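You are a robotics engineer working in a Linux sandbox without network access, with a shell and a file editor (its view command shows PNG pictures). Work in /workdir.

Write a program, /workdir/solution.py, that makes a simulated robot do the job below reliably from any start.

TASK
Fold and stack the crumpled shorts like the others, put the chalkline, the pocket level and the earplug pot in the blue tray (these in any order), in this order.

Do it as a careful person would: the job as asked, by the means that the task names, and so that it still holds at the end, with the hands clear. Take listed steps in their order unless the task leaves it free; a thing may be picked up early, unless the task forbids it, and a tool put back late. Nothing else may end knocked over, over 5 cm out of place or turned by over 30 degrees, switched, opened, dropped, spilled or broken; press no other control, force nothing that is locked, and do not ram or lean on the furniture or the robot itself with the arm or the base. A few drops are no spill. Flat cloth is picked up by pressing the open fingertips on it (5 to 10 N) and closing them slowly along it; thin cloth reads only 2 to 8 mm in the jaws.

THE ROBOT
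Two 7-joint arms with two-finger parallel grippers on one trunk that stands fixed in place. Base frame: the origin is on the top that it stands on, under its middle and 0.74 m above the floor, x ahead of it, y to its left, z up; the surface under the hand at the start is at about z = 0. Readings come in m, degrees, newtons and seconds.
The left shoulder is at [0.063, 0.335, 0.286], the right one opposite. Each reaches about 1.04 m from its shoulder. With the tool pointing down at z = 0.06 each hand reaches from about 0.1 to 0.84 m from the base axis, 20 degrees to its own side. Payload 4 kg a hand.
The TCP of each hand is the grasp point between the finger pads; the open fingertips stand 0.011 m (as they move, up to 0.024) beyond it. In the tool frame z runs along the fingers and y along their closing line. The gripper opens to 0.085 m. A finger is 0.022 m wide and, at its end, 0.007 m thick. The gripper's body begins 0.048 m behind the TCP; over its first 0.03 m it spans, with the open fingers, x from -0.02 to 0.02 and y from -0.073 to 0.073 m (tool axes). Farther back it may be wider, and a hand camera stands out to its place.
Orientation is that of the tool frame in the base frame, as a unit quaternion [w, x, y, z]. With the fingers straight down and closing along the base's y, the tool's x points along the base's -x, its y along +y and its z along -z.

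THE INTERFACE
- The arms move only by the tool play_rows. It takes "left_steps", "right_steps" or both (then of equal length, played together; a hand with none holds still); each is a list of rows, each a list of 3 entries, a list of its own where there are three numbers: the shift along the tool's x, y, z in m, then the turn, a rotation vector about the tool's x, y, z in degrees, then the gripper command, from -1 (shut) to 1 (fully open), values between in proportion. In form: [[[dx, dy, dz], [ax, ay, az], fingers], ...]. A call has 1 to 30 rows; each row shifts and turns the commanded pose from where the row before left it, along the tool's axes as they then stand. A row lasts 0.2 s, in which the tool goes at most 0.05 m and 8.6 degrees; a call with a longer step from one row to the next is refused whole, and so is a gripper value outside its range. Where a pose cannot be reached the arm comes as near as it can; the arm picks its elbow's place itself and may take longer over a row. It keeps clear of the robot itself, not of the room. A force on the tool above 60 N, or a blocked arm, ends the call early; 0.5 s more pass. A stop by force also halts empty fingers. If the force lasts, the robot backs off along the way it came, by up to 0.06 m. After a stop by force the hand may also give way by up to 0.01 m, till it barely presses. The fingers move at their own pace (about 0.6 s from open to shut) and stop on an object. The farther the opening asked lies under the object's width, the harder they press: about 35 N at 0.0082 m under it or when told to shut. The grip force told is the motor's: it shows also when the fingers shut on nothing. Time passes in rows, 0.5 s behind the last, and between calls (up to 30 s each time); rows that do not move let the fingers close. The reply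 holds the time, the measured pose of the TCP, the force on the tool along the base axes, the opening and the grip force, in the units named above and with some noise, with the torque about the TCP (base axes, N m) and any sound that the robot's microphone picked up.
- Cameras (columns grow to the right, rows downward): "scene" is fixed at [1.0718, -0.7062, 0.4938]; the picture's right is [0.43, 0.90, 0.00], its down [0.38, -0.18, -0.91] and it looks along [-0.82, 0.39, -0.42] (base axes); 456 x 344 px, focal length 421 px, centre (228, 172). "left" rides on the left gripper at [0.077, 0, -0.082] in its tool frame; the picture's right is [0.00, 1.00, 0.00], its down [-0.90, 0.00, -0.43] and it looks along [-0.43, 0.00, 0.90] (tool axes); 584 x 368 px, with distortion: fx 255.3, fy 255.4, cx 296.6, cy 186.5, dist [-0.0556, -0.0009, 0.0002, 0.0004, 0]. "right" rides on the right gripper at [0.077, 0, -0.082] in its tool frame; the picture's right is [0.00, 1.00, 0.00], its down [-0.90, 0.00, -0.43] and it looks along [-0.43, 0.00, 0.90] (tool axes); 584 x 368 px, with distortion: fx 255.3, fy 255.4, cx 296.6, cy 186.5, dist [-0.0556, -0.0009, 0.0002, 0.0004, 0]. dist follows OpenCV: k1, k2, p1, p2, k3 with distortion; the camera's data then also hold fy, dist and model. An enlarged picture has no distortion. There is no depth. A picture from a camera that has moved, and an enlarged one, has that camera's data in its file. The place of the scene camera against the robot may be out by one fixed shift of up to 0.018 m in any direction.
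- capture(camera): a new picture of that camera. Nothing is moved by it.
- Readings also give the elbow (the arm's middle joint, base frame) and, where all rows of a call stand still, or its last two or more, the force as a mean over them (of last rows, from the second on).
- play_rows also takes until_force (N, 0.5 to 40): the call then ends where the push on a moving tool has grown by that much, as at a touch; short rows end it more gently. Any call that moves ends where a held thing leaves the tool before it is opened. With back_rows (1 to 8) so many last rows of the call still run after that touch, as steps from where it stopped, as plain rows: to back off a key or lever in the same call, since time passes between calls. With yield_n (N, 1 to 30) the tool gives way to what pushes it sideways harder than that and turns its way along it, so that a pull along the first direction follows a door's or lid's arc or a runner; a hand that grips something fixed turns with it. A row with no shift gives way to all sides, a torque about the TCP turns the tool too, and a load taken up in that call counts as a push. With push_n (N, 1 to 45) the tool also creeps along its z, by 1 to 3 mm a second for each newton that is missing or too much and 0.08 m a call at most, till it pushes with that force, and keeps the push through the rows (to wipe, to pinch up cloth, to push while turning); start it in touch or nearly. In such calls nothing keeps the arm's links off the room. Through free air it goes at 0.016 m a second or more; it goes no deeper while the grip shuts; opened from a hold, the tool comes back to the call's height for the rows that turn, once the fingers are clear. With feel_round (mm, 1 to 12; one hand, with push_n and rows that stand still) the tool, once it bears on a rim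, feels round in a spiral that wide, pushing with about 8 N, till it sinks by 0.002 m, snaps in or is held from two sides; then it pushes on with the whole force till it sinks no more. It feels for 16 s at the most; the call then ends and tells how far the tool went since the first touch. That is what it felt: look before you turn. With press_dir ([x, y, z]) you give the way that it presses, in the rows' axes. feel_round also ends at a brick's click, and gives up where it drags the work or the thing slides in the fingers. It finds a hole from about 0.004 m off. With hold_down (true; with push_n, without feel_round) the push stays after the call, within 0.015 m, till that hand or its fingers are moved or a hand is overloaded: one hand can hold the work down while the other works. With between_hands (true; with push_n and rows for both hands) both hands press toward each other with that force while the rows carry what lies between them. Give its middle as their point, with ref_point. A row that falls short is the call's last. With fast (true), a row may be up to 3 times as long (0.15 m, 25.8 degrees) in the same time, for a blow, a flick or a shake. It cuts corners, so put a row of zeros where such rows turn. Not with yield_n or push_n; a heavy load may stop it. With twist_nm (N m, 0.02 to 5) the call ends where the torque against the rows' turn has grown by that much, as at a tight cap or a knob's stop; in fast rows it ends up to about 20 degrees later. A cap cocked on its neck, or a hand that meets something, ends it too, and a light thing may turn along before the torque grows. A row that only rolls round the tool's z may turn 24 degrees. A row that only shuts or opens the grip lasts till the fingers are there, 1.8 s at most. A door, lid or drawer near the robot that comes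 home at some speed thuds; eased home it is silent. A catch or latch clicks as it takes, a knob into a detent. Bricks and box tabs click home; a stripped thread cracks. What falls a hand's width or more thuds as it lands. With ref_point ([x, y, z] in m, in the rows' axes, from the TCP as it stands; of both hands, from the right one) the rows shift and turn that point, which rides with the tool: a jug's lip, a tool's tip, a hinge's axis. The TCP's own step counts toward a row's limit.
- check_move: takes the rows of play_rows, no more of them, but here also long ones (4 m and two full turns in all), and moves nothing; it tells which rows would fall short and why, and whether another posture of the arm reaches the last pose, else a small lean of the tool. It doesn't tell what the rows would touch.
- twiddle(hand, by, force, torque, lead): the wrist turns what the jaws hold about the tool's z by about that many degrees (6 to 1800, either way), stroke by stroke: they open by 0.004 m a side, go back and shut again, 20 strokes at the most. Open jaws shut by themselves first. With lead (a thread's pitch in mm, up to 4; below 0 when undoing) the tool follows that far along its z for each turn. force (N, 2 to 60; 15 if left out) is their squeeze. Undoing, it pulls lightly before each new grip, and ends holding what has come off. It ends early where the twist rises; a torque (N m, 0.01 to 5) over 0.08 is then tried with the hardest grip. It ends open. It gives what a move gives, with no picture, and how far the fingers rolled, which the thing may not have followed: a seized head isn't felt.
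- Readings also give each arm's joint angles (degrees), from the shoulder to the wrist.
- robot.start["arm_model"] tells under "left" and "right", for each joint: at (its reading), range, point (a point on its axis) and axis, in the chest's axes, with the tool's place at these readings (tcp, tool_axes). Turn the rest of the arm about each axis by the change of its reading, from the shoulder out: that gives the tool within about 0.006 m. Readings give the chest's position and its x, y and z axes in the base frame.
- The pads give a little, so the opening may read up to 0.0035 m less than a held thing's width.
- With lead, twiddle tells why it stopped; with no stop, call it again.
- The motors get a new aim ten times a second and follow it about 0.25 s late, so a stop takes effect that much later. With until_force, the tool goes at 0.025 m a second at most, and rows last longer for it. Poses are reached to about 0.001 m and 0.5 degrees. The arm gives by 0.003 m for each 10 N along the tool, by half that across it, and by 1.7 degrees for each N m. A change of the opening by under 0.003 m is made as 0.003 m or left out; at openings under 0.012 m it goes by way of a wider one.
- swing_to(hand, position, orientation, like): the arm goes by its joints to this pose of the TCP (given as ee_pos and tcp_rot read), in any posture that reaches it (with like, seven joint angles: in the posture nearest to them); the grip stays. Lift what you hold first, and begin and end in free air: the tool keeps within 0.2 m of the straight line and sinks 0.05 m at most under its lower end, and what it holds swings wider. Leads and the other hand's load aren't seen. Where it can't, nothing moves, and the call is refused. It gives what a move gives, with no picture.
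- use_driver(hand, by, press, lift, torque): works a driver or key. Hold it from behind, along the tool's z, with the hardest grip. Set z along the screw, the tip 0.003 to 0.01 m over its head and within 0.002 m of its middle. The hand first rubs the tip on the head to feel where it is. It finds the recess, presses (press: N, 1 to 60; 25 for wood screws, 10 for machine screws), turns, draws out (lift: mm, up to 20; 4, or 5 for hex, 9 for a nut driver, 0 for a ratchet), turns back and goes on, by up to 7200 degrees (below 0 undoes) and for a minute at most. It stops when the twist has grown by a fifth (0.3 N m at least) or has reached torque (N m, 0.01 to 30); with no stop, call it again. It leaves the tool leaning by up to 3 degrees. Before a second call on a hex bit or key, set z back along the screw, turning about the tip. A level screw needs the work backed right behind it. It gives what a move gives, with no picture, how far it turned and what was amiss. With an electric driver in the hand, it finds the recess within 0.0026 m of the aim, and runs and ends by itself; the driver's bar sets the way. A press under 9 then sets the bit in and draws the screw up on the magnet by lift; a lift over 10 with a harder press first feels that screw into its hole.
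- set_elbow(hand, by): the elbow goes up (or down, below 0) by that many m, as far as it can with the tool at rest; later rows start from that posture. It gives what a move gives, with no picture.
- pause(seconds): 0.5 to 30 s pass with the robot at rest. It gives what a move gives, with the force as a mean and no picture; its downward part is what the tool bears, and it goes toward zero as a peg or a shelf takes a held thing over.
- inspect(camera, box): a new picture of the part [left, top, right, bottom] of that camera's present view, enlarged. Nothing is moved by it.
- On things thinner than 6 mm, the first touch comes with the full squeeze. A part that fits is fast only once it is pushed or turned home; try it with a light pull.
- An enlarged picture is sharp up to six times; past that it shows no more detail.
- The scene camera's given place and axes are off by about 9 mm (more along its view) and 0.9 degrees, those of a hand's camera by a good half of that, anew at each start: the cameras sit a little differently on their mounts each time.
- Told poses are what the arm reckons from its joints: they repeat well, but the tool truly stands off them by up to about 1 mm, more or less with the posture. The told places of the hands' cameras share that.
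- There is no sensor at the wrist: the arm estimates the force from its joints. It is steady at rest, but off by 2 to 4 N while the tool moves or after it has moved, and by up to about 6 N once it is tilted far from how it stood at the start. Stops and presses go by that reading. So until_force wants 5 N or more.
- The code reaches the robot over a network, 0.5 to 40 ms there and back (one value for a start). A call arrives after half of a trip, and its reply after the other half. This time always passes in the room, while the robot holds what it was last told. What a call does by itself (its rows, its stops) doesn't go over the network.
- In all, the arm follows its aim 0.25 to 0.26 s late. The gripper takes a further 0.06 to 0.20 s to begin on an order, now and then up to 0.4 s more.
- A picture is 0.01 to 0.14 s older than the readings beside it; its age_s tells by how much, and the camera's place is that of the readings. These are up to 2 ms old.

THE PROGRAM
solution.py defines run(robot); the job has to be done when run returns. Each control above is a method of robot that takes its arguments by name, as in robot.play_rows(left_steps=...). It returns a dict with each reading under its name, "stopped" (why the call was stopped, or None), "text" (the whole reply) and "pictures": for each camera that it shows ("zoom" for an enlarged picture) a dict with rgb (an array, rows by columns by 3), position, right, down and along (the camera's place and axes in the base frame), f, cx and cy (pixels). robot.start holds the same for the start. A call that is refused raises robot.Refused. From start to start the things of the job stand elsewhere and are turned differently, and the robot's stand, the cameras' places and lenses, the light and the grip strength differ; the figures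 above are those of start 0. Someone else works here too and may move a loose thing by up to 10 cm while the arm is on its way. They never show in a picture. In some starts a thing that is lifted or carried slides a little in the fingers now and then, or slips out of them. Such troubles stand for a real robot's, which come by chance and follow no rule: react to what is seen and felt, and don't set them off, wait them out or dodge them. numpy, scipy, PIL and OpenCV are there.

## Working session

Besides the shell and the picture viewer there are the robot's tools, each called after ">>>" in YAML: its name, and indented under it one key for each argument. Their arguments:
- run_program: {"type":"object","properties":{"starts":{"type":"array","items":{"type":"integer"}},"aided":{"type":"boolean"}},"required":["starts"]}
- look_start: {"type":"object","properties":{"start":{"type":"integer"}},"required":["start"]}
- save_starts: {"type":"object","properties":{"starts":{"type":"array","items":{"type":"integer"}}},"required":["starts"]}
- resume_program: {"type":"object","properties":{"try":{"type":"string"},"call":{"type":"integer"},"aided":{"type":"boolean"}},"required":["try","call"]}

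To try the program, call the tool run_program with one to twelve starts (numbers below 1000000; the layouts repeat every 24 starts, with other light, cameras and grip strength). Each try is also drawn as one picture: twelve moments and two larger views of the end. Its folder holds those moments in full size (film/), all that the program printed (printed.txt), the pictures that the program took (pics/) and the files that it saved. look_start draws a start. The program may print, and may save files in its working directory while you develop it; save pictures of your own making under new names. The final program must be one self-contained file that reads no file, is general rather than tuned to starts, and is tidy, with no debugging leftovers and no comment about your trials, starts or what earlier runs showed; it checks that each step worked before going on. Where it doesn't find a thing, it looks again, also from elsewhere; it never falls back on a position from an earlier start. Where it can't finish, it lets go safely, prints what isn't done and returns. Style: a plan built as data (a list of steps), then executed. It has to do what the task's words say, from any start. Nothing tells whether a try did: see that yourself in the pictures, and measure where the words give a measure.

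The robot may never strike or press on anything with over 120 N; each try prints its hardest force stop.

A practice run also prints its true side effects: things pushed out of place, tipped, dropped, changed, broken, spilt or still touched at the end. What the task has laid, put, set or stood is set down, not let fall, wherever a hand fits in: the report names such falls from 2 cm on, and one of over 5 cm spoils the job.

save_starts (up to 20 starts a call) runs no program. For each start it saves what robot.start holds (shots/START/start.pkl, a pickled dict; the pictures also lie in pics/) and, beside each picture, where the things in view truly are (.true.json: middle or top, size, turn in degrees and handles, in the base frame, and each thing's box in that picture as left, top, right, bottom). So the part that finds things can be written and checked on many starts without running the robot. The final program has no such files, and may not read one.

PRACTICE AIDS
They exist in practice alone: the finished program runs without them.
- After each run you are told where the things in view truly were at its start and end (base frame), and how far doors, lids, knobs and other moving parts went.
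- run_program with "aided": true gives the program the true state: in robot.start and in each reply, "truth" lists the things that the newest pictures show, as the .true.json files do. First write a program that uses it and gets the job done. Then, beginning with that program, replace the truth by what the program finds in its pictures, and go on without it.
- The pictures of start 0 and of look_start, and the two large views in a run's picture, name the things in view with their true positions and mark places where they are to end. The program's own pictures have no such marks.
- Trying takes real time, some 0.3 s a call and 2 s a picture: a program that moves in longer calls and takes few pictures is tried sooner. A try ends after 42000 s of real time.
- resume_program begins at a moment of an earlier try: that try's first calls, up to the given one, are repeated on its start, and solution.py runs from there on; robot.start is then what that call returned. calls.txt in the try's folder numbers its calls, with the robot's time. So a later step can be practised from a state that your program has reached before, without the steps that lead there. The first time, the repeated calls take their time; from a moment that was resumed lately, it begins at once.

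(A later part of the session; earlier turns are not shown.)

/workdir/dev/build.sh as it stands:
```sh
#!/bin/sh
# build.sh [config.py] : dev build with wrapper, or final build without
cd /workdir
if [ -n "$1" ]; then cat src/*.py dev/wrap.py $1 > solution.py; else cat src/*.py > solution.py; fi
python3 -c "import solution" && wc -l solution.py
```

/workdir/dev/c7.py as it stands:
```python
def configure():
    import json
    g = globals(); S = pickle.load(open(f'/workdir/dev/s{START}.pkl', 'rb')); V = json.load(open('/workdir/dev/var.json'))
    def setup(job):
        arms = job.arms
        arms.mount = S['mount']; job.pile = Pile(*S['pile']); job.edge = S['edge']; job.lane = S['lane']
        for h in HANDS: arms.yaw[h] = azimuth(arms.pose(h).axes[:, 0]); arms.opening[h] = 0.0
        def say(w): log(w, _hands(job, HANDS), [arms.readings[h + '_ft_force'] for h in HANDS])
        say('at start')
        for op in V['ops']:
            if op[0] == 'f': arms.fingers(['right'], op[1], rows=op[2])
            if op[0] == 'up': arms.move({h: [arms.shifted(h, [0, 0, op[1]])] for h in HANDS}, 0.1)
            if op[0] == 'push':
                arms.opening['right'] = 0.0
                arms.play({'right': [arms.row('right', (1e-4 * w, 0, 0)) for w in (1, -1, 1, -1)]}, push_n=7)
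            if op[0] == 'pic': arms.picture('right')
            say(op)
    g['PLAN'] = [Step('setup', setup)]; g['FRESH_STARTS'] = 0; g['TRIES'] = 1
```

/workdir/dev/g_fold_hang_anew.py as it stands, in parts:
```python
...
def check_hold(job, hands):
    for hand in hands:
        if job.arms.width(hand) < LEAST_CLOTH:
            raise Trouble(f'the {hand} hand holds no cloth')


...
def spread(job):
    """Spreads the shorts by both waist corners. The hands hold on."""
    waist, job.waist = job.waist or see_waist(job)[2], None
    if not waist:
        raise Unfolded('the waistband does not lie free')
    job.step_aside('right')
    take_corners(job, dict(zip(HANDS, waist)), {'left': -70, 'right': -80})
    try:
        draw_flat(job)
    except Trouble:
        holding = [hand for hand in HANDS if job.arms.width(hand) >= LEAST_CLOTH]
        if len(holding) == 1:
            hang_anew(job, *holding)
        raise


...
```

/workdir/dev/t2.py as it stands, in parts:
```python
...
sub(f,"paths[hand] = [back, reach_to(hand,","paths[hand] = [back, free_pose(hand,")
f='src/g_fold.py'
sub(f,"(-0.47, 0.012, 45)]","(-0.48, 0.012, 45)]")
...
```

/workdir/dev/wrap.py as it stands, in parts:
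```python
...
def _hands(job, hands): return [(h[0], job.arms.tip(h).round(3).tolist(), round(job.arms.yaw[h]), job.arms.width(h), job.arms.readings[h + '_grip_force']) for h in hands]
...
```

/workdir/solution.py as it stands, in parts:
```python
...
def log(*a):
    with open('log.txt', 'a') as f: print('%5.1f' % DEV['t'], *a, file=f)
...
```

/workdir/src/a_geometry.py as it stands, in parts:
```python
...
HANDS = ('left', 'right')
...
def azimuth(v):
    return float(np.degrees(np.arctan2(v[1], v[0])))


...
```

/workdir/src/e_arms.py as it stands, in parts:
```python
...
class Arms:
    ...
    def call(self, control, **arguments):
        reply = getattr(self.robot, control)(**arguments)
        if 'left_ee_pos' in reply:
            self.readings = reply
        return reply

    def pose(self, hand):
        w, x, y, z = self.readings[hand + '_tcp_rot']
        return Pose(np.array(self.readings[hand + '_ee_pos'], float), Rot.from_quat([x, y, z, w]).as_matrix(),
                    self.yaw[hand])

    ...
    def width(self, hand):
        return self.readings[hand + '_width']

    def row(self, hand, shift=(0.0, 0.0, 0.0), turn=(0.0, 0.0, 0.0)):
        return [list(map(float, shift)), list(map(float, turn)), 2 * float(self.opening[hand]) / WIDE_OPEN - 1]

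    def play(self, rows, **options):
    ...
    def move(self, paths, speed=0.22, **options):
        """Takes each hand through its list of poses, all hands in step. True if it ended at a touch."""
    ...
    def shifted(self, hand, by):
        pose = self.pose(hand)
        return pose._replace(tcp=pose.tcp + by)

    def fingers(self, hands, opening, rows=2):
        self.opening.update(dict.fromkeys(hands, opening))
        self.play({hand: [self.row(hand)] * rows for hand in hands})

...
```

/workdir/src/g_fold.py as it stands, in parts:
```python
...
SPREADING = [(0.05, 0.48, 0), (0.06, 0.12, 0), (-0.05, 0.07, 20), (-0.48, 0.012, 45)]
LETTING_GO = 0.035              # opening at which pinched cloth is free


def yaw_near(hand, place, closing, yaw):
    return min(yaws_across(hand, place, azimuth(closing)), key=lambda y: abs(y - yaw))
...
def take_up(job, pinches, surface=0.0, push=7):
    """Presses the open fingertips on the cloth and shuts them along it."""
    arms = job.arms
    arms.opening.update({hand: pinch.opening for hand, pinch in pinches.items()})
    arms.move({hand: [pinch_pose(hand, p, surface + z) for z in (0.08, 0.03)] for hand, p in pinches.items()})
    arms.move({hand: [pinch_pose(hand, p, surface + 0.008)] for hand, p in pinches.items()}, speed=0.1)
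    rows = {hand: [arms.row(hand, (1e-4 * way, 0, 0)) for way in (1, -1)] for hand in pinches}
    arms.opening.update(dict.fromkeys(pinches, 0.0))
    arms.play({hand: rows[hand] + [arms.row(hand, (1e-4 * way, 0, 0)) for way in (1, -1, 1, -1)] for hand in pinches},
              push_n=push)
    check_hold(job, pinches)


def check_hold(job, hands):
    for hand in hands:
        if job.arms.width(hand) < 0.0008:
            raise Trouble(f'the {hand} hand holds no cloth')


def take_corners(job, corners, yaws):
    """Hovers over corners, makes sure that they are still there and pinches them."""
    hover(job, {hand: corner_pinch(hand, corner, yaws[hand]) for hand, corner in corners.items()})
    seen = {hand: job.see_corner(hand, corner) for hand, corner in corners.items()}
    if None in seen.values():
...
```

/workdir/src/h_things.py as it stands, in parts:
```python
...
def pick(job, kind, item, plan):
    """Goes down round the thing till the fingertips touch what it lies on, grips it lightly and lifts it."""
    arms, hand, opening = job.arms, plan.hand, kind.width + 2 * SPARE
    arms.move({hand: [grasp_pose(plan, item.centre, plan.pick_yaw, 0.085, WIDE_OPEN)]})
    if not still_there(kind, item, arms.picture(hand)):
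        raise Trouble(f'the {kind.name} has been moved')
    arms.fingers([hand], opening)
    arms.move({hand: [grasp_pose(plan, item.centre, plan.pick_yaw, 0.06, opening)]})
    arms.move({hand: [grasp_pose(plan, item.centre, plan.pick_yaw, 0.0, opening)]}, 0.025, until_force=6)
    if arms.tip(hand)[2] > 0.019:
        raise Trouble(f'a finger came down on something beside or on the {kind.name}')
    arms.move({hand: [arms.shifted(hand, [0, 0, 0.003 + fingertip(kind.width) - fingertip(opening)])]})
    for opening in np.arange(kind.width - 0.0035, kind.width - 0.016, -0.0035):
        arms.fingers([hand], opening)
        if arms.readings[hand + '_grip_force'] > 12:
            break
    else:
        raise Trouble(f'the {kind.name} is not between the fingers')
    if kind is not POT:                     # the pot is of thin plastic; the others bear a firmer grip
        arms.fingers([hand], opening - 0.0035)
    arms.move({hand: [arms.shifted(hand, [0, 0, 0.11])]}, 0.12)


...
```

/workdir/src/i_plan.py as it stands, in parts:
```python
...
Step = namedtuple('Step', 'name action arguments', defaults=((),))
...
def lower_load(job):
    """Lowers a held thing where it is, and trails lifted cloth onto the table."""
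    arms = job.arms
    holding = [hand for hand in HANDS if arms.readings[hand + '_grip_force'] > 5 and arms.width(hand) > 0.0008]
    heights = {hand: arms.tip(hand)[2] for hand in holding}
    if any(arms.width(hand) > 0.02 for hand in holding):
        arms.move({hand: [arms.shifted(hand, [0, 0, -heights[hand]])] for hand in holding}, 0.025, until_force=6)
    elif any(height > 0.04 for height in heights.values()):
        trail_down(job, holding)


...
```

```bash
cd /workdir && cp final_039.py solution.py; python3 - <<'EOF'
import glob,re
pat=re.compile(r"\('([lr])', \[[^\]]*\], -?\d+, ([\d.e-]+), ([\d.]+)\)")
n=0; low=[]; stalled=[]
for f in sorted(glob.glob('runs/*/log.txt')):
    took={}
    first={}
    for l in open(f):
        if ' took ' in l:
            for m in pat.finditer(l): took[m[1]]=(float(m[2]),float(m[3])); first[m[1]]=True
        if ' carried ' in l:
            for m in pat.finditer(l):
                n+=1; w,F=float(m[2]),float(m[3])
                if F<14: low.append((f[5:-8],l[:6],m[1],w,F,took.get(m[1])))
                if first.get(m[1]) and took[m[1]][1]<12: stalled.append((took[m[1]],(w,F)))
                first[m[1]]=False
print(n,len(low))
for x in low: print(x)
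print(stalled)
EOF
```

```text
657 74
('013_start0', '229.1 ', 'r', 0.0043, 8.6, (0.0049, 9.1))
('013_start1', '151.4 ', 'r', 0.0037, 4.5, (0.0043, 7.5))
('013_start1', '159.8 ', 'r', 0.0037, 5.1, (0.0043, 7.5))
('013_start1', '173.2 ', 'r', 0.004, 5.9, (0.0043, 7.5))
('013_start12', '144.8 ', 'r', 0.0032, 6.9, (0.0032, 7.8))
('013_start12', '153.9 ', 'r', 0.0032, 7.4, (0.0032, 7.8))
('013_start12', '166.7 ', 'r', 0.0032, 7.6, (0.0032, 7.8))
('013_start13', '145.9 ', 'r', 0.0031, 7.2, (0.0036, 8.5))
('013_start13', '154.5 ', 'r', 0.0036, 8.5, (0.0036, 8.5))
('013_start13', '166.6 ', 'r', 0.0031, 7.9, (0.0036, 8.5))
('013_start13', '224.9 ', 'r', 0.0044, 8.6, (0.0083, 19.1))
('013_start16', '222.6 ', 'l', 0.0059, 13.8, (0.0095, 22.0))
('013_start19', '152.1 ', 'r', 0.0036, 3.3, (0.0048, 6.3))
('013_start19', '160.6 ', 'r', 0.004, 4.4, (0.0048, 6.3))
('013_start19', '172.6 ', 'r', 0.004, 4.8, (0.0048, 6.3))
('013_start2', '140.6 ', 'r', 0.0032, 8.1, (0.0032, 9.2))
('013_start2', '148.8 ', 'r', 0.0036, 9.7, (0.0032, 9.2))
('013_start2', '160.7 ', 'r', 0.0032, 8.1, (0.0032, 9.2))
('013_start2', '221.6 ', 'r', 0.0029, 5.6, (0.0029, 5.8))
('013_start2', '225.2 ', 'r', 0.0029, 6.8, (0.0029, 5.8))
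('013_start5', '222.7 ', 'r', 0.0047, 4.8, (0.0072, 11.6))
('013_start5', '226.2 ', 'r', 0.005, 5.9, (0.0072, 11.6))
('014_start1', '151.2 ', 'r', 0.0031, 4.1, (0.0043, 6.7))
('014_start1', '161.7 ', 'r', 0.004, 5.8, (0.0043, 6.7))
('014_start1', '176.4 ', 'r', 0.0037, 4.1, (0.0043, 6.7))
('014_start16', '142.9 ', 'r', 0.004, 6.7, (0.0072, 14.3))
('014_start16', '151.2 ', 'r', 0.004, 6.8, (0.0072, 14.3))
('014_start16', '163.6 ', 'r', 0.004, 5.7, (0.0072, 14.3))
('015_start0', '153.2 ', 'r', 0.0035, 10.7, (0.0041, 12.0))
('015_start0', '161.3 ', 'r', 0.0035, 10.6, (0.0041, 12.0))
('015_start0', '174.2 ', 'r', 0.0032, 8.5, (0.0041, 12.0))
('015_start0', '251.7 ', 'l', 0.0076, 7.3, (0.0089, 11.2))
('015_start0', '255.0 ', 'l', 0.0081, 8.1, (0.0089, 11.2))
('015_start1', '154.5 ', 'r', 0.0031, 7.2, (0.004, 10.3))
('015_start1', '162.5 ', 'r', 0.0037, 9.1, (0.004, 10.3))
('015_start1', '176.3 ', 'r', 0.0031, 7.7, (0.004, 10.3))
('015_start1', '251.5 ', 'r', 0.0071, 12.1, (0.0084, 15.5))
('015_start1', '254.8 ', 'r', 0.0071, 12.0, (0.0084, 15.5))
('015_start12', '146.0 ', 'r', 0.0032, 10.7, (0.0036, 12.9))
('015_start12', '154.2 ', 'r', 0.0032, 11.7, (0.0036, 12.9))
('015_start12', '167.9 ', 'r', 0.0032, 10.8, (0.0036, 12.9))
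('015_start12', '244.1 ', 'r', 0.0047, 9.0, (0.0076, 21.4))
('015_start12', '247.4 ', 'r', 0.005, 10.5, (0.0076, 21.4))
('015_start4', '155.3 ', 'r', 0.0046, 6.7, (0.0046, 7.3))
('015_start5', '239.1 ', 'r', 0.0061, 5.4, (0.0072, 8.6))
('015_start5', '242.5 ', 'r', 0.0061, 5.2, (0.0072, 8.6))
('015_start8', '249.6 ', 'r', 0.0041, 9.4, (0.0041, 10.5))
('015_start8', '252.9 ', 'r', 0.0041, 10.2, (0.0041, 10.5))
('016_start41', '225.3 ', 'l', 0.0075, 6.3, (0.0075, 6.2))
('016_start41', '228.6 ', 'l', 0.0075, 6.9, (0.0075, 6.2))
('016_start42', '153.7 ', 'r', 0.0032, 6.8, (0.0036, 9.0))
('016_start42', '162.2 ', 'r', 0.0036, 7.5, (0.0036, 9.0))
('016_start42', '176.7 ', 'r', 0.0036, 7.5, (0.0036, 9.0))
('016_start42', '243.2 ', 'l', 0.0068, 7.0, (0.0076, 10.0))
('016_start42', '246.5 ', 'l', 0.0072, 8.4, (0.0076, 10.0))
('016_start44', '142.2 ', 'r', 0.0032, 6.9, (0.0041, 10.2))
('016_start44', '150.2 ', 'r', 0.0035, 8.3, (0.0041, 10.2))
('016_start44', '162.8 ', 'r', 0.0032, 7.4, (0.0041, 10.2))
('016_start45', '242.9 ', 'r', 0.0048, 13.7, (0.0103, 19.0))
('016_start46', '152.0 ', 'r', 0.0031, 6.6, (0.0041, 8.8))
('016_start46', '160.0 ', 'r', 0.0036, 7.3, (0.0041, 8.8))
('016_start46', '173.5 ', 'r', 0.0031, 6.3, (0.0041, 8.8))
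('017_start1', '150.9 ', 'r', 0.0031, 4.9, (0.0043, 7.8))
('017_start13', '276.0 ', 'r', 0.0029, 5.0, (0.0039, 7.2))
('017_start5', '142.4 ', 'r', 0.0032, 4.9, (0.004, 7.8))
('017_start5', '150.5 ', 'r', 0.0036, 5.5, (0.004, 7.8))
('017_start5', '162.3 ', 'r', 0.0032, 6.0, (0.004, 7.8))
('017_start5', '386.9 ', 'r', 0.0036, 6.4, (0.0043, 8.6))
('017_start7', '225.0 ', 'r', 0.0073, 13.5, (0.0076, 15.4))
('017_start9', '236.0 ', 'r', 0.0064, 13.2, (0.009, 19.6))
('023_start60', '227.0 ', 'r', 0.0064, 13.8, (0.0069, 15.3))
('024_start60', '226.8 ', 'r', 0.0069, 11.8, (0.0069, 12.2))
('026_start60', '227.1 ', 'r', 0.0064, 12.0, (0.0069, 13.0))
('040_start103', '147.6 ', 'r', 0.0043, 2.7, None)
[((0.0049, 9.1), (0.0043, 8.6)), ((0.0043, 7.5), (0.0037, 4.5)), ((0.0032, 7.8), (0.0032, 6.9)), ((0.006, 6.2), (0.0031, 24.6)), ((0.0036, 8.5), (0.0031, 7.2)), ((0.0043, 4.3), (0.0023, 23.8)), ((0.0048, 6.3), (0.0036, 3.3)), ((0.0032, 9.2), (0.0032, 8.1)), ((0.0029, 5.8), (0.0029, 5.6)), ((0.005, 6.1), (0.0029, 26.4)), ((0.0072, 11.6), (0.0047, 4.8)), ((0.0043, 6.7), (0.0031, 4.1)), ((0.0089, 11.2), (0.0076, 7.3)), ((0.004, 10.3), (0.0031, 7.2)), ((0.0046, 7.3), (0.0046, 6.7)), ((0.0072, 8.6), (0.0061, 5.4)), ((0.0041, 10.5), (0.0041, 9.4)), ((0.0075, 6.2), (0.0075, 6.3)), ((0.0036, 9.0), (0.0032, 6.8)), ((0.0076, 10.0), (0.0068, 7.0)), ((0.0041, 10.2), (0.0032, 6.9)), ((0.0064, 2.8), (0.0029, 20.8)), ((0.0041, 8.8), (0.0031, 6.6)), ((0.0043, 7.8), (0.0031, 4.9)), ((0.0039, 7.2), (0.0029, 5.0)), ((0.004, 7.8), (0.0032, 4.9)), ((0.0061, 8.3), (0.0029, 26.3)), ((0.0043, 8.6), (0.0036, 6.4)), ((0.0061, 6.8), (0.0029, 27.0))]
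```

```bash
cd /workdir && sed -i "s/for h in HANDS}, 0.1)/for h in HANDS}, op[2] if len(op) > 2 else 0.1)/" dev/c7.py && echo '{"ops":[["up",0.004],["up",0.004],["f",0.0,3],["up",0.004],["up",0.1,0.24],["f",0.0,3],["up",0.01],["f",0.001,2],["f",0.0,2],["up",0.01]]}' > dev/var.json && dev/build.sh dev/c7.py
```

```text
1453 solution.py
```

>>> resume_program:
  try: "039_start103"
  call: 55

```text
start 103: the program ran to its end; ended at 154 s after 10 calls; force stops 0; side effects: work shorts is still touched; picture: runs/042_start103/film.png
truly, at the start (base frame, m): green work shorts middle [0.499, -0.502, 0.033], its own corners (two of the hem, then the upper outer ends) [[0.549, -0.519, 0.001], [0.563, -0.402, 0.001], [0.459, -0.371, 0.003], [0.407, -0.514, 0.003]], the middle of its top edge [0.495, -0.422, 0.001], 18% lying open; chalkline middle [0.193, 0.239, 0.023], turned -97.0 degrees; blue tray top [0.26, 0.388, 0.013], turned -3.0 degrees; pocket level middle [0.218, 0.136, 0.019], turned -141.0 degrees; earplug pot middle [0.32, 0.215, 0.029], turned -3.0 degrees; folded green shorts middle [0.548, 0.335, 0.024], turned 91.0 degrees; folded green shorts middle [0.567, 0.35, 0.008], turned 88.0 degrees; pocket job board middle [0.256, 0.303, 0.005], turned -3.0 degrees; blue tray middle [0.26, 0.388, 0.029], turned -3.0 degrees
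truly, at the end (base frame, m): green work shorts middle [0.463, -0.169, 0.04], its own corners (two of the hem, then the upper outer ends) [[0.483, -0.219, 0.002], [0.344, -0.448, 0.0], [0.613, -0.206, 0.135], [0.485, 0.091, 0.137]], the middle of its top edge [0.588, -0.042, 0.082], 46% lying open; chalkline middle [0.193, 0.239, 0.023], turned -97.0 degrees; blue tray top [0.26, 0.388, 0.013], turned -3.0 degrees; pocket level middle [0.218, 0.136, 0.019], turned -141.0 degrees; earplug pot middle [0.32, 0.215, 0.029], turned -3.0 degrees; folded green shorts middle [0.548, 0.335, 0.024], turned 91.0 degrees; folded green shorts middle [0.567, 0.35, 0.008], turned 88.0 degrees; pocket job board middle [0.256, 0.303, 0.005], turned -3.0 degrees; blue tray middle [0.26, 0.388, 0.029], turned -3.0 degrees
```

```bash
cd /workdir && cut -c1-260 runs/042_start103/log.txt
```

```text
  0.0 == setup #0
  0.0 at start [('l', [0.477, 0.093, 0.005], -22, 0.0036, 24.1), ('r', [0.614, -0.202, 0.003], -105, 0.0068, 8.6)] [[0.0, -2.7, 7.0], [-1.4, 1.7, 7.0]]
145.6 ['up', 0.004] [('l', [0.478, 0.093, 0.006], -22, 0.0032, 24.4), ('r', [0.613, -0.202, 0.004], -105, 0.0032, 23.6)] [[2.3, -2.8, 1.9], [-0.3, 2.6, 2.0]]
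146.3 ['up', 0.004] [('l', [0.477, 0.093, 0.01], -22, 0.0032, 23.8), ('r', [0.613, -0.202, 0.007], -105, 0.0032, 23.7)] [[1.3, -2.7, 0.6], [-0.5, 1.6, -0.9]]
147.4 ['f', 0.0, 3] [('l', [0.477, 0.094, 0.01], -22, 0.0032, 24.5), ('r', [0.613, -0.202, 0.007], -105, 0.0032, 23.5)] [[1.4, -2.4, 0.5], [-0.3, 1.8, -0.8]]
148.2 ['up', 0.004] [('l', [0.477, 0.093, 0.014], -22, 0.0032, 23.4), ('r', [0.613, -0.202, 0.011], -105, 0.0032, 24.0)] [[1.3, -3.8, -0.9], [-0.2, 1.9, -1.3]]
149.3 ['up', 0.1, 0.24] [('l', [0.477, 0.093, 0.114], -22, 0.0032, 24.2), ('r', [0.613, -0.201, 0.11], -105, 0.0032, 24.0)] [[0.5, -3.5, -0.7], [-1.0, 2.1, -1.0]]
150.4 ['f', 0.0, 3] [('l', [0.478, 0.093, 0.113], -22, 0.0032, 24.3), ('r', [0.613, -0.201, 0.11], -105, 0.0032, 23.7)] [[0.5, -3.6, -0.8], [-1.0, 2.1, -1.0]]
151.2 ['up', 0.01] [('l', [0.477, 0.094, 0.123], -22, 0.0032, 24.2), ('r', [0.612, -0.201, 0.12], -105, 0.0032, 23.5)] [[0.8, -2.6, -0.3], [-0.4, 2.8, -1.3]]
152.1 ['f', 0.001, 2] [('l', [0.477, 0.094, 0.123], -22, 0.0032, 24.1), ('r', [0.613, -0.201, 0.12], -105, 0.0032, 24.0)] [[0.8, -2.6, -0.2], [-0.4, 2.8, -1.4]]
153.1 ['f', 0.0, 2] [('l', [0.477, 0.094, 0.123], -22, 0.0032, 23.6), ('r', [0.613, -0.201, 0.12], -105, 0.0032, 23.9)] [[0.8, -2.5, -0.2], [-0.4, 2.8, -1.4]]
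153.8 ['up', 0.01] [('l', [0.477, 0.093, 0.133], -22, 0.0032, 23.7), ('r', [0.613, -0.201, 0.13], -105, 0.0032, 23.9)] [[1.4, -4.6, -0.4], [-0.6, 2.9, -1.4]]
153.8 end, real 214 s
```

```bash
cd /workdir && echo '{"ops":[["up",0.1,0.24],["pic"],["f",0.0,3],["up",0.01],["f",0.001,2],["f",0.0,2],["up",0.1,0.24],["up",0.2,0.24],["f",0.0,3]]}' > dev/var.json
```

```text
(no output)
```

>>> resume_program:
  try: "039_start103"
  call: 55

```text
start 103: the program ran to its end; ended at 163 s after 9 calls; force stops 0; side effects: work shorts is still touched; picture: runs/043_start103/film.png
truly, at the start (base frame, m): green work shorts middle [0.499, -0.502, 0.033], its own corners (two of the hem, then the upper outer ends) [[0.549, -0.519, 0.001], [0.563, -0.402, 0.001], [0.459, -0.371, 0.003], [0.407, -0.514, 0.003]], the middle of its top edge [0.495, -0.422, 0.001], 18% lying open; chalkline middle [0.193, 0.239, 0.023], turned -97.0 degrees; blue tray top [0.26, 0.388, 0.013], turned -3.0 degrees; pocket level middle [0.218, 0.136, 0.019], turned -141.0 degrees; earplug pot middle [0.32, 0.215, 0.029], turned -3.0 degrees; folded green shorts middle [0.548, 0.335, 0.024], turned 91.0 degrees; folded green shorts middle [0.567, 0.35, 0.008], turned 88.0 degrees; pocket job board middle [0.256, 0.303, 0.005], turned -3.0 degrees; blue tray middle [0.26, 0.388, 0.029], turned -3.0 degrees
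truly, at the end (base frame, m): green work shorts middle [0.521, -0.065, 0.198], its own corners (two of the hem, then the upper outer ends) [[0.485, 0.079, 0.002], [0.506, -0.335, 0.001], [0.612, -0.208, 0.411], [0.484, 0.092, 0.415]], the middle of its top edge [0.59, -0.039, 0.361], 24% lying open; chalkline middle [0.193, 0.239, 0.023], turned -97.0 degrees; blue tray top [0.26, 0.388, 0.013], turned -3.0 degrees; pocket level middle [0.218, 0.136, 0.019], turned -141.0 degrees; earplug pot middle [0.32, 0.215, 0.029], turned -3.0 degrees
```

```bash
cd /workdir && cut -c1-260 runs/043_start103/log.txt
```

```text
  0.0 == setup #0
  0.0 at start [('l', [0.477, 0.093, 0.005], -22, 0.0036, 24.1), ('r', [0.614, -0.202, 0.003], -105, 0.0068, 8.6)] [[0.0, -2.7, 7.0], [-1.4, 1.7, 7.0]]
145.4 ['up', 0.1, 0.24] [('l', [0.476, 0.095, 0.101], -22, 0.0032, 24.1), ('r', [0.613, -0.203, 0.098], -105, 0.0047, 4.1)] [[1.6, -1.8, -1.1], [0.3, 1.2, -0.3]]
145.4 ['pic'] [('l', [0.476, 0.095, 0.101], -22, 0.0032, 24.1), ('r', [0.613, -0.203, 0.098], -105, 0.0047, 4.1)] [[1.6, -1.8, -1.1], [0.3, 1.2, -0.3]]
146.7 ['f', 0.0, 3] [('l', [0.476, 0.094, 0.102], -22, 0.0032, 24.5), ('r', [0.614, -0.204, 0.099], -105, 0.0047, 4.3)] [[1.8, -2.3, -1.1], [-0.1, 1.3, -0.4]]
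147.4 ['up', 0.01] [('l', [0.476, 0.094, 0.112], -22, 0.0032, 24.0), ('r', [0.614, -0.203, 0.109], -105, 0.0047, 4.2)] [[0.5, -3.1, -1.5], [-0.5, 1.3, -1.1]]
153.2 ['f', 0.001, 2] [('l', [0.477, 0.094, 0.112], -22, 0.0032, 23.9), ('r', [0.614, -0.204, 0.109], -105, 0.0047, 3.9)] [[0.7, -3.3, -1.4], [-0.8, 1.4, -1.1]]
158.9 ['f', 0.0, 2] [('l', [0.477, 0.094, 0.112], -22, 0.0032, 23.6), ('r', [0.614, -0.204, 0.109], -105, 0.0047, 3.3)] [[0.8, -3.3, -1.5], [-0.8, 1.4, -1.1]]
160.0 ['up', 0.1, 0.24] [('l', [0.477, 0.094, 0.211], -22, 0.0032, 24.1), ('r', [0.613, -0.204, 0.208], -105, 0.0047, 3.2)] [[1.4, -2.7, -0.9], [-0.2, 0.9, -1.0]]
161.8 ['up', 0.2, 0.24] [('l', [0.476, 0.094, 0.411], -22, 0.0032, 23.7), ('r', [0.612, -0.204, 0.407], -105, 0.0043, 2.6)] [[1.9, -2.1, -1.5], [0.8, 0.7, -1.1]]
163.0 ['f', 0.0, 3] [('l', [0.476, 0.094, 0.411], -22, 0.0032, 23.9), ('r', [0.612, -0.203, 0.407], -105, 0.0043, 2.9)] [[1.4, -1.8, -1.2], [0.9, 0.5, -1.0]]
163.0 end, real 257 s
```

```bash
cd /workdir; python3 - <<'EOF'
import glob,re
pat=re.compile(r"\('([lr])', \[[^\]]*\], -?\d+, ([\d.e-]+), ([\d.]+)\)")
mx={}
for f in sorted(glob.glob('runs/01[5-7]*/log.txt')):
    calls=[l.split() for l in open(f.replace('log.txt','calls.txt')) if l.split() and l.split()[0].isdigit()]
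    step=''
    for l in open(f):
        if ' == ' in l: step=l[9:40].strip()
        if ' took ' in l:
            ms=[(m[1],float(m[2]),float(m[3])) for m in pat.finditer(l)]
            mx[f]=max(mx.get(f,0),*[m[2] for m in ms])
            if min(m[2] for m in ms)<15:
                t=float(l.split()[0]); c=[x[0] for x in calls if abs(float(x[1])-t)<0.11]
                print(f[5:-8],t,c,step,ms)
print(sorted(mx.values()))
EOF
```

```text
015_start0 150.0 ['56'] spread the shorts #48 [('l', 0.0027, 35.0), ('r', 0.0041, 12.0)]
015_start0 247.0 ['96'] fold the shorts across, onto th [('l', 0.0089, 11.2), ('r', 0.0089, 32.3)]
015_start1 150.5 ['56'] spread the shorts #48 [('l', 0.0028, 34.6), ('r', 0.004, 10.3)]
015_start12 142.8 ['56'] spread the shorts #48 [('l', 0.0029, 43.7), ('r', 0.0036, 12.9)]
015_start4 152.0 ['55'] spread the shorts #47 [('l', 0.0028, 23.4), ('r', 0.0046, 7.3)]
015_start5 234.4 ['97'] fold the shorts across, onto th [('l', 0.0101, 25.9), ('r', 0.0072, 8.6)]
015_start8 244.9 ['96'] fold the shorts across, onto th [('l', 0.0067, 15.2), ('r', 0.0041, 10.5)]
016_start41 220.8 ['92'] fold the shorts across, onto th [('l', 0.0075, 6.2), ('r', 0.0073, 18.4)]
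016_start42 150.5 ['55'] spread the shorts #47 [('l', 0.0029, 40.0), ('r', 0.0036, 9.0)]
016_start42 238.5 ['92'] fold the shorts across, onto th [('l', 0.0076, 10.0), ('r', 0.0055, 27.8)]
016_start44 138.8 ['55'] spread the shorts #47 [('l', 0.0029, 44.1), ('r', 0.0041, 10.2)]
016_start45 149.9 ['55'] spread the shorts #47 [('l', 0.0033, 20.7), ('r', 0.0064, 2.8)]
016_start46 148.7 ['55'] spread the shorts #47 [('l', 0.0029, 39.2), ('r', 0.0041, 8.8)]
017_start1 147.6 ['55'] spread the shorts #47 [('l', 0.0028, 34.9), ('r', 0.0043, 7.8)]
017_start13 267.1 ['108'] free the waistband of the crump [('r', 0.0039, 7.2)]
017_start5 139.2 ['55'] spread the shorts #47 [('l', 0.0032, 26.7), ('r', 0.004, 7.8)]
017_start5 312.8 ['140'] free the waistband of the crump [('r', 0.0061, 8.3)]
017_start5 375.6 ['166'] free the waistband of the crump [('r', 0.0043, 8.6)]
017_start5 437.5 ['192'] free the waistband of the crump [('r', 0.0061, 6.8)]
[21.2, 22.0, 22.9, 23.6, 24.1, 24.2, 25.1, 25.2, 26.1, 26.1, 26.2, 26.8, 27.0, 27.1, 27.2, 27.7, 29.1, 30.0, 30.0, 32.2, 32.5, 33.9, 34.8, 35.0, 35.1, 38.7, 39.2, 40.0, 40.0, 40.3, 43.0, 43.2, 43.9, 44.2, 44.8]
```

```bash
cd /workdir && python3 - <<'EOF'
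import re
p='src/g_fold.py'; s=open(p).read()
s=s.replace("""LETTING_GO = 0.035              # opening at which pinched cloth is free
""","""LETTING_GO = 0.035              # opening at which pinched cloth is free
LEAST_CLOTH = 0.0008            # shut fingers that stand nearer than this are empty
FIRM_GRIP = 15                  # fingers that are told to shut and press less than this have stalled
""")
s=s.replace("""              push_n=push)
    check_hold(job, pinches)

""","""              push_n=push)
    tighten(arms, pinches)
    check_hold(job, pinches)


def tighten(arms, hands):
    \"\"\"Eases stalled fingers off the table and, if that does not free them, shuts them once more.\"\"\"
    if stalled := [hand for hand in hands if arms.grip(hand) < FIRM_GRIP]:
        arms.move({hand: [arms.shifted(hand, [0, 0, 0.004])] for hand in stalled})
    if stalled := [hand for hand in stalled if arms.grip(hand) < FIRM_GRIP]:
        for opening in (0.014, 0.0):
            arms.fingers(stalled, opening)

""")
s=s.replace("job.arms.width(hand) < 0.0008","job.arms.width(hand) < LEAST_CLOTH")
open(p,'w').write(s)
import glob
for p in glob.glob('src/*.py'):
    s=o=open(p).read()
    s=s.replace("arms.readings[hand + '_grip_force']","arms.grip(hand)").replace("arms.width(hand) > 0.0008","arms.width(hand) >= LEAST_CLOTH")
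    s=s.replace("""        return self.readings[hand + '_width']
""","""        return self.readings[hand + '_width']

    def grip(self, hand):
        return self.readings[hand + '_grip_force']
""")
    if s!=o: open(p,'w').write(s)
EOF
diff -r src_039 src
cat > dev/c8.py <<'EOF'
def configure():
    g = globals()
    def setup(job):
        arms = job.arms
        for h in HANDS: arms.yaw[h] = azimuth(arms.pose(h).axes[:, 0]); arms.opening[h] = 0.0
        def say(w): log(w, _hands(job, HANDS), [arms.readings[h + '_ft_force'] for h in HANDS])
        say('at start')
        play = arms.play
        def logged(*a, **k):
            r = play(*a, **k); say('  play'); return r
        arms.play = logged
        tighten(arms, HANDS)
        log('lift')
        for z in (0.1, 0.25): arms.move({h: [arms.shifted(h, [0, 0, z])] for h in HANDS}, 0.24)
        arms.call('capture', camera='scene')
    g['PLAN'] = [Step('setup', setup)]; g['FRESH_STARTS'] = 0; g['TRIES'] = 1
EOF
dev/build.sh dev/c8.py
```

```text
diff -r src_039/e_arms.py src/e_arms.py
93a94,96
>     def grip(self, hand):
>         return self.readings[hand + '_grip_force']
> 
diff -r src_039/g_fold.py src/g_fold.py
17a18,19
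> LEAST_CLOTH = 0.0008            # shut fingers that stand nearer than this are empty
> FIRM_GRIP = 15                  # fingers that are told to shut and press less than this have stalled
50a53
>     tighten(arms, pinches)
53a57,65
> def tighten(arms, hands):
>     """Eases stalled fingers off the table and, if that does not free them, shuts them once more."""
>     if stalled := [hand for hand in hands if arms.grip(hand) < FIRM_GRIP]:
>         arms.move({hand: [arms.shifted(hand, [0, 0, 0.004])] for hand in stalled})
>     if stalled := [hand for hand in stalled if arms.grip(hand) < FIRM_GRIP]:
>         for opening in (0.014, 0.0):
>             arms.fingers(stalled, opening)
> 
> 
56c68
<         if job.arms.width(hand) < 0.0008:
---
>         if job.arms.width(hand) < LEAST_CLOTH:
diff -r src_039/h_things.py src/h_things.py
130c130
<         if arms.readings[hand + '_grip_force'] > 12:
---
>         if arms.grip(hand) > 12:
145c145
<     if arms.readings[hand + '_grip_force'] < 5:
---
>     if arms.grip(hand) < 5:
diff -r src_039/i_plan.py src/i_plan.py
29c29
<     holding = [hand for hand in HANDS if arms.readings[hand + '_grip_force'] > 5 and arms.width(hand) > 0.0008]
---
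>     holding = [hand for hand in HANDS if arms.grip(hand) > 5 and arms.width(hand) >= LEAST_CLOTH]
1466 solution.py
```

>>> resume_program:
  try: "016_start46"
  call: 55

```text
start 46: the program ran to its end; ended at 156 s after 5 calls; force stops 0; side effects: work shorts is still touched; picture: runs/044_start46/film.png
truly, at the start (base frame, m): green work shorts middle [0.504, -0.808, 0.033], its own corners (two of the hem, then the upper outer ends) [[0.556, -0.818, 0.001], [0.555, -0.7, 0.001], [0.447, -0.683, 0.003], [0.415, -0.831, 0.003]], the middle of its top edge [0.49, -0.729, 0.001], 18% lying open; chalkline middle [0.105, -0.056, 0.021], turned -158.0 degrees; blue tray top [0.23, 0.095, 0.013], turned 0.0 degrees; pocket level middle [0.136, -0.133, 0.019], turned -174.0 degrees; earplug pot middle [0.298, -0.075, 0.029], turned 0.0 degrees; folded green shorts middle [0.494, 0.043, 0.024], turned 91.0 degrees; folded green shorts middle [0.513, 0.058, 0.008], turned 89.0 degrees; pocket job board middle [0.23, 0.01, 0.005], turned 0.0 degrees; blue tray middle [0.23, 0.095, 0.029], turned 0.0 degrees
truly, at the end (base frame, m): green work shorts middle [0.474, -0.411, 0.123], its own corners (two of the hem, then the upper outer ends) [[0.436, -0.416, 0.001], [0.46, -0.717, 0.005], [0.607, -0.483, 0.331], [0.435, -0.201, 0.302]], the middle of its top edge [0.558, -0.337, 0.278], 39% lying open; chalkline middle [0.105, -0.056, 0.021], turned -158.0 degrees; blue tray top [0.23, 0.095, 0.013], turned 0.0 degrees; pocket level middle [0.136, -0.133, 0.019], turned -174.0 degrees; earplug pot middle [0.298, -0.075, 0.029], turned 0.0 degrees; folded green shorts middle [0.494, 0.043, 0.024], turned 91.0 degrees; folded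 green shorts middle [0.513, 0.058, 0.008], turned 89.0 degrees; pocket job board middle [0.23, 0.01, 0.005], turned 0.0 degrees
```

>>> resume_program:
  try: "016_start41"
  call: 92

```text
start 41: the program ran to its end; ended at 232 s after 6 calls; force stops 0; side effects: work shorts is still touched; picture: runs/045_start41/film.png
truly, at the start (base frame, m): green work shorts middle [0.553, -0.565, 0.033], its own corners (two of the hem, then the upper outer ends) [[0.605, -0.572, 0.001], [0.596, -0.454, 0.001], [0.487, -0.445, 0.003], [0.466, -0.595, 0.003]], the middle of its top edge [0.533, -0.488, 0.001], 18% lying open; chalkline middle [0.246, 0.201, 0.023], turned 4.0 degrees; blue tray top [0.272, 0.324, 0.013], turned -2.0 degrees; pocket level middle [0.261, 0.087, 0.019], turned 172.0 degrees; earplug pot middle [0.334, 0.152, 0.029], turned -2.0 degrees; folded green shorts middle [0.544, 0.294, 0.024], turned 91.0 degrees; folded green shorts middle [0.563, 0.308, 0.008], turned 89.0 degrees; pocket job board middle [0.269, 0.239, 0.005], turned -2.0 degrees; blue tray middle [0.272, 0.324, 0.029], turned -2.0 degrees
truly, at the end (base frame, m): green work shorts middle [0.505, -0.04, 0.249], its own corners (two of the hem, then the upper outer ends) [[0.508, 0.114, 0.174], [0.55, 0.09, 0.177], [0.446, 0.021, 0.127], [0.477, 0.019, 0.113]], the middle of its top edge [0.452, -0.143, 0.113], 12% lying open; chalkline middle [0.246, 0.201, 0.023], turned 4.0 degrees; blue tray top [0.272, 0.324, 0.013], turned -2.0 degrees; pocket level middle [0.261, 0.087, 0.019], turned 172.0 degrees; earplug pot middle [0.334, 0.152, 0.029], turned -2.0 degrees; folded green shorts middle [0.544, 0.294, 0.024], turned 91.0 degrees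; folded green shorts middle [0.563, 0.308, 0.008], turned 89.0 degrees
```

```bash
cd /workdir; for r in runs/044* runs/045*; do echo $r; cut -c1-260 $r/log.txt; done
```

```text
runs/044_start46
  0.0 == setup #0
  0.0 at start [('l', [0.434, -0.203, 0.003], -14, 0.0029, 39.4), ('r', [0.609, -0.48, 0.005], -98, 0.0041, 8.8)] [[1.1, -3.5, 6.6], [-2.5, 2.3, 6.9]]
149.4   play [('l', [0.434, -0.203, 0.003], -14, 0.0029, 39.8), ('r', [0.609, -0.479, 0.005], -98, 0.0036, 8.1)] [[1.0, -3.4, 6.7], [-2.1, 3.4, 3.2]]
151.4   play [('l', [0.434, -0.203, 0.003], -14, 0.0029, 39.7), ('r', [0.609, -0.479, 0.006], -98, 0.0137, 0.0)] [[0.7, -2.8, 7.0], [0.7, -0.7, -1.3]]
153.1   play [('l', [0.434, -0.203, 0.003], -14, 0.0029, 40.1), ('r', [0.609, -0.479, 0.006], -98, 0.0029, 39.6)] [[1.2, -3.1, 6.8], [-0.4, 1.7, -1.2]]
153.1 lift
154.2   play [('l', [0.433, -0.202, 0.099], -14, 0.0029, 39.6), ('r', [0.608, -0.479, 0.103], -98, 0.0029, 39.7)] [[2.7, -4.1, -0.5], [-2.0, 2.4, -3.2]]
156.5 left hand  row 5 (row 5: joint 4, 6 at its end (1 is at the shoulder); short by 0.006 m and 0.0 degre [55.4, 60.1, 18.4, 3.1, -18.0, 116.5, -40.1]
156.5   play [('l', [0.433, -0.202, 0.301], -14, 0.0029, 39.9), ('r', [0.607, -0.479, 0.311], -98, 0.0029, 39.9)] [[3.0, -3.7, -0.9], [-2.0, 2.5, -4.3]]
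156.5 !! Trouble the left arm fell short
156.5 Traceback (most recent call last):
  File "solution.py", line 1361, in run
    step.action(job, *step.arguments)
    ~~~~~~~~~~~^^^^^^^^^^^^^^^^^^^^^^
  File "solution.py", line 1434, in act
    try: s.action(job, *a)
         ~~~~~~~~^^^^^^^^^
  File "solution.py", line 1464, in setup
    for z in (0.1, 0.25): arms.move({h: [arms.shifted(h, [0, 0, z])] for h in HANDS}, 0.24)
                          ~~~~~~~~~^^^^^^^^^^^^^^^^^^^^^^^^^^^^^^^^^^^^^^^^^^^^^^^^^^^^^^^^
  File "solution.py", line 550, in move
    raise Trouble(f'the {hand} arm fell short')
<run_path>.Trouble: the left arm fell short

During handling of the above exception, another exception occurred:

Traceback (most recent call last):
  File "solution.py", line 1448, in run
    try: _run(Proxy(robot))
         ~~~~^^^^^^^^^^^^^^
  File "solution.py", line 1364, in run
    let_go(job)
    ~~~~~~^^^^^
  File "solution.py", line 1345, in let_go
    lower_load(job)
    ~~~~~~~~~~^^^^^
  File "solution.py", line 1338, in lower_load
    trail_down(job, holding)
    ~~~~~~~~~~^^^^^^^^^^^^^^
  File "solution.py", line 884, in trail_down
    shift = job.lane - np.mean([tip[1] for tip in tips.values()])
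            ~~~~~~~~~^~~~~~~~~~~~~~~~~~~~~~~~~~~~~~~~~~~~~~~~~~~~
TypeError: unsupported operand type(s) for -: 'NoneType' and 'float'

156.5 end, real 110 s
runs/045_start41
  0.0 == setup #0
  0.0 at start [('l', [0.51, 0.063, 0.005], -87, 0.0075, 6.4), ('r', [0.524, -0.146, 0.006], -87, 0.0073, 19.0)] [[-1.1, 1.0, 6.9], [0.5, -0.3, 6.6]]
221.5   play [('l', [0.508, 0.064, 0.007], -87, 0.0075, 6.4), ('r', [0.524, -0.146, 0.006], -87, 0.0073, 18.7)] [[-0.2, -0.1, 2.4], [0.5, -0.3, 6.6]]
222.7   play [('l', [0.508, 0.064, 0.007], -87, 0.0135, 0.1), ('r', [0.524, -0.146, 0.006], -87, 0.0073, 19.0)] [[-1.6, 0.8, 1.7], [0.5, -0.4, 6.6]]
228.4   play [('l', [0.508, 0.064, 0.006], -87, 0.0067, 10.3), ('r', [0.524, -0.146, 0.006], -87, 0.0073, 19.3)] [[-0.4, 0.6, 2.7], [0.4, -0.3, 6.7]]
228.4 lift
230.0   play [('l', [0.508, 0.063, 0.106], -87, 0.0067, 10.2), ('r', [0.522, -0.146, 0.102], -87, 0.0047, 29.7)] [[-1.1, 0.6, -0.4], [1.8, -0.6, -0.1]]
231.7   play [('l', [0.507, 0.063, 0.356], -87, 0.0067, 11.2), ('r', [0.521, -0.146, 0.352], -87, 0.0047, 29.8)] [[-2.0, -2.2, -0.4], [1.0, 0.0, -0.1]]
231.7 end, real 270 s
```

```bash
cd /workdir && dev/build.sh && cp solution.py final_046.py && rm -rf src_046 && cp -r src src_046 && python3 -m pyflakes solution.py 2>&1 | head; awk 'length>120' solution.py | wc -l; diff final_039.py solution.py
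```

```text
1371 solution.py
python3.13: No module named pyflakes
0
512a513,515
>     def grip(self, hand):
>         return self.readings[hand + '_grip_force']
> 
751a755,756
> LEAST_CLOTH = 0.0008            # shut fingers that stand nearer than this are empty
> FIRM_GRIP = 15                  # fingers that are told to shut and press less than this have stalled
784a790
>     tighten(arms, pinches)
787a794,802
> def tighten(arms, hands):
>     """Eases stalled fingers off the table and, if that does not free them, shuts them once more."""
>     if stalled := [hand for hand in hands if arms.grip(hand) < FIRM_GRIP]:
>         arms.move({hand: [arms.shifted(hand, [0, 0, 0.004])] for hand in stalled})
>     if stalled := [hand for hand in stalled if arms.grip(hand) < FIRM_GRIP]:
>         for opening in (0.014, 0.0):
>             arms.fingers(stalled, opening)
> 
> 
790c805
<         if job.arms.width(hand) < 0.0008:
---
>         if job.arms.width(hand) < LEAST_CLOTH:
1224c1239
<         if arms.readings[hand + '_grip_force'] > 12:
---
>         if arms.grip(hand) > 12:
1239c1254
<     if arms.readings[hand + '_grip_force'] < 5:
---
>     if arms.grip(hand) < 5:
1318c1333
<     holding = [hand for hand in HANDS if arms.readings[hand + '_grip_force'] > 5 and arms.width(hand) > 0.0008]
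---
>     holding = [hand for hand in HANDS if arms.grip(hand) > 5 and arms.width(hand) >= LEAST_CLOTH]
```

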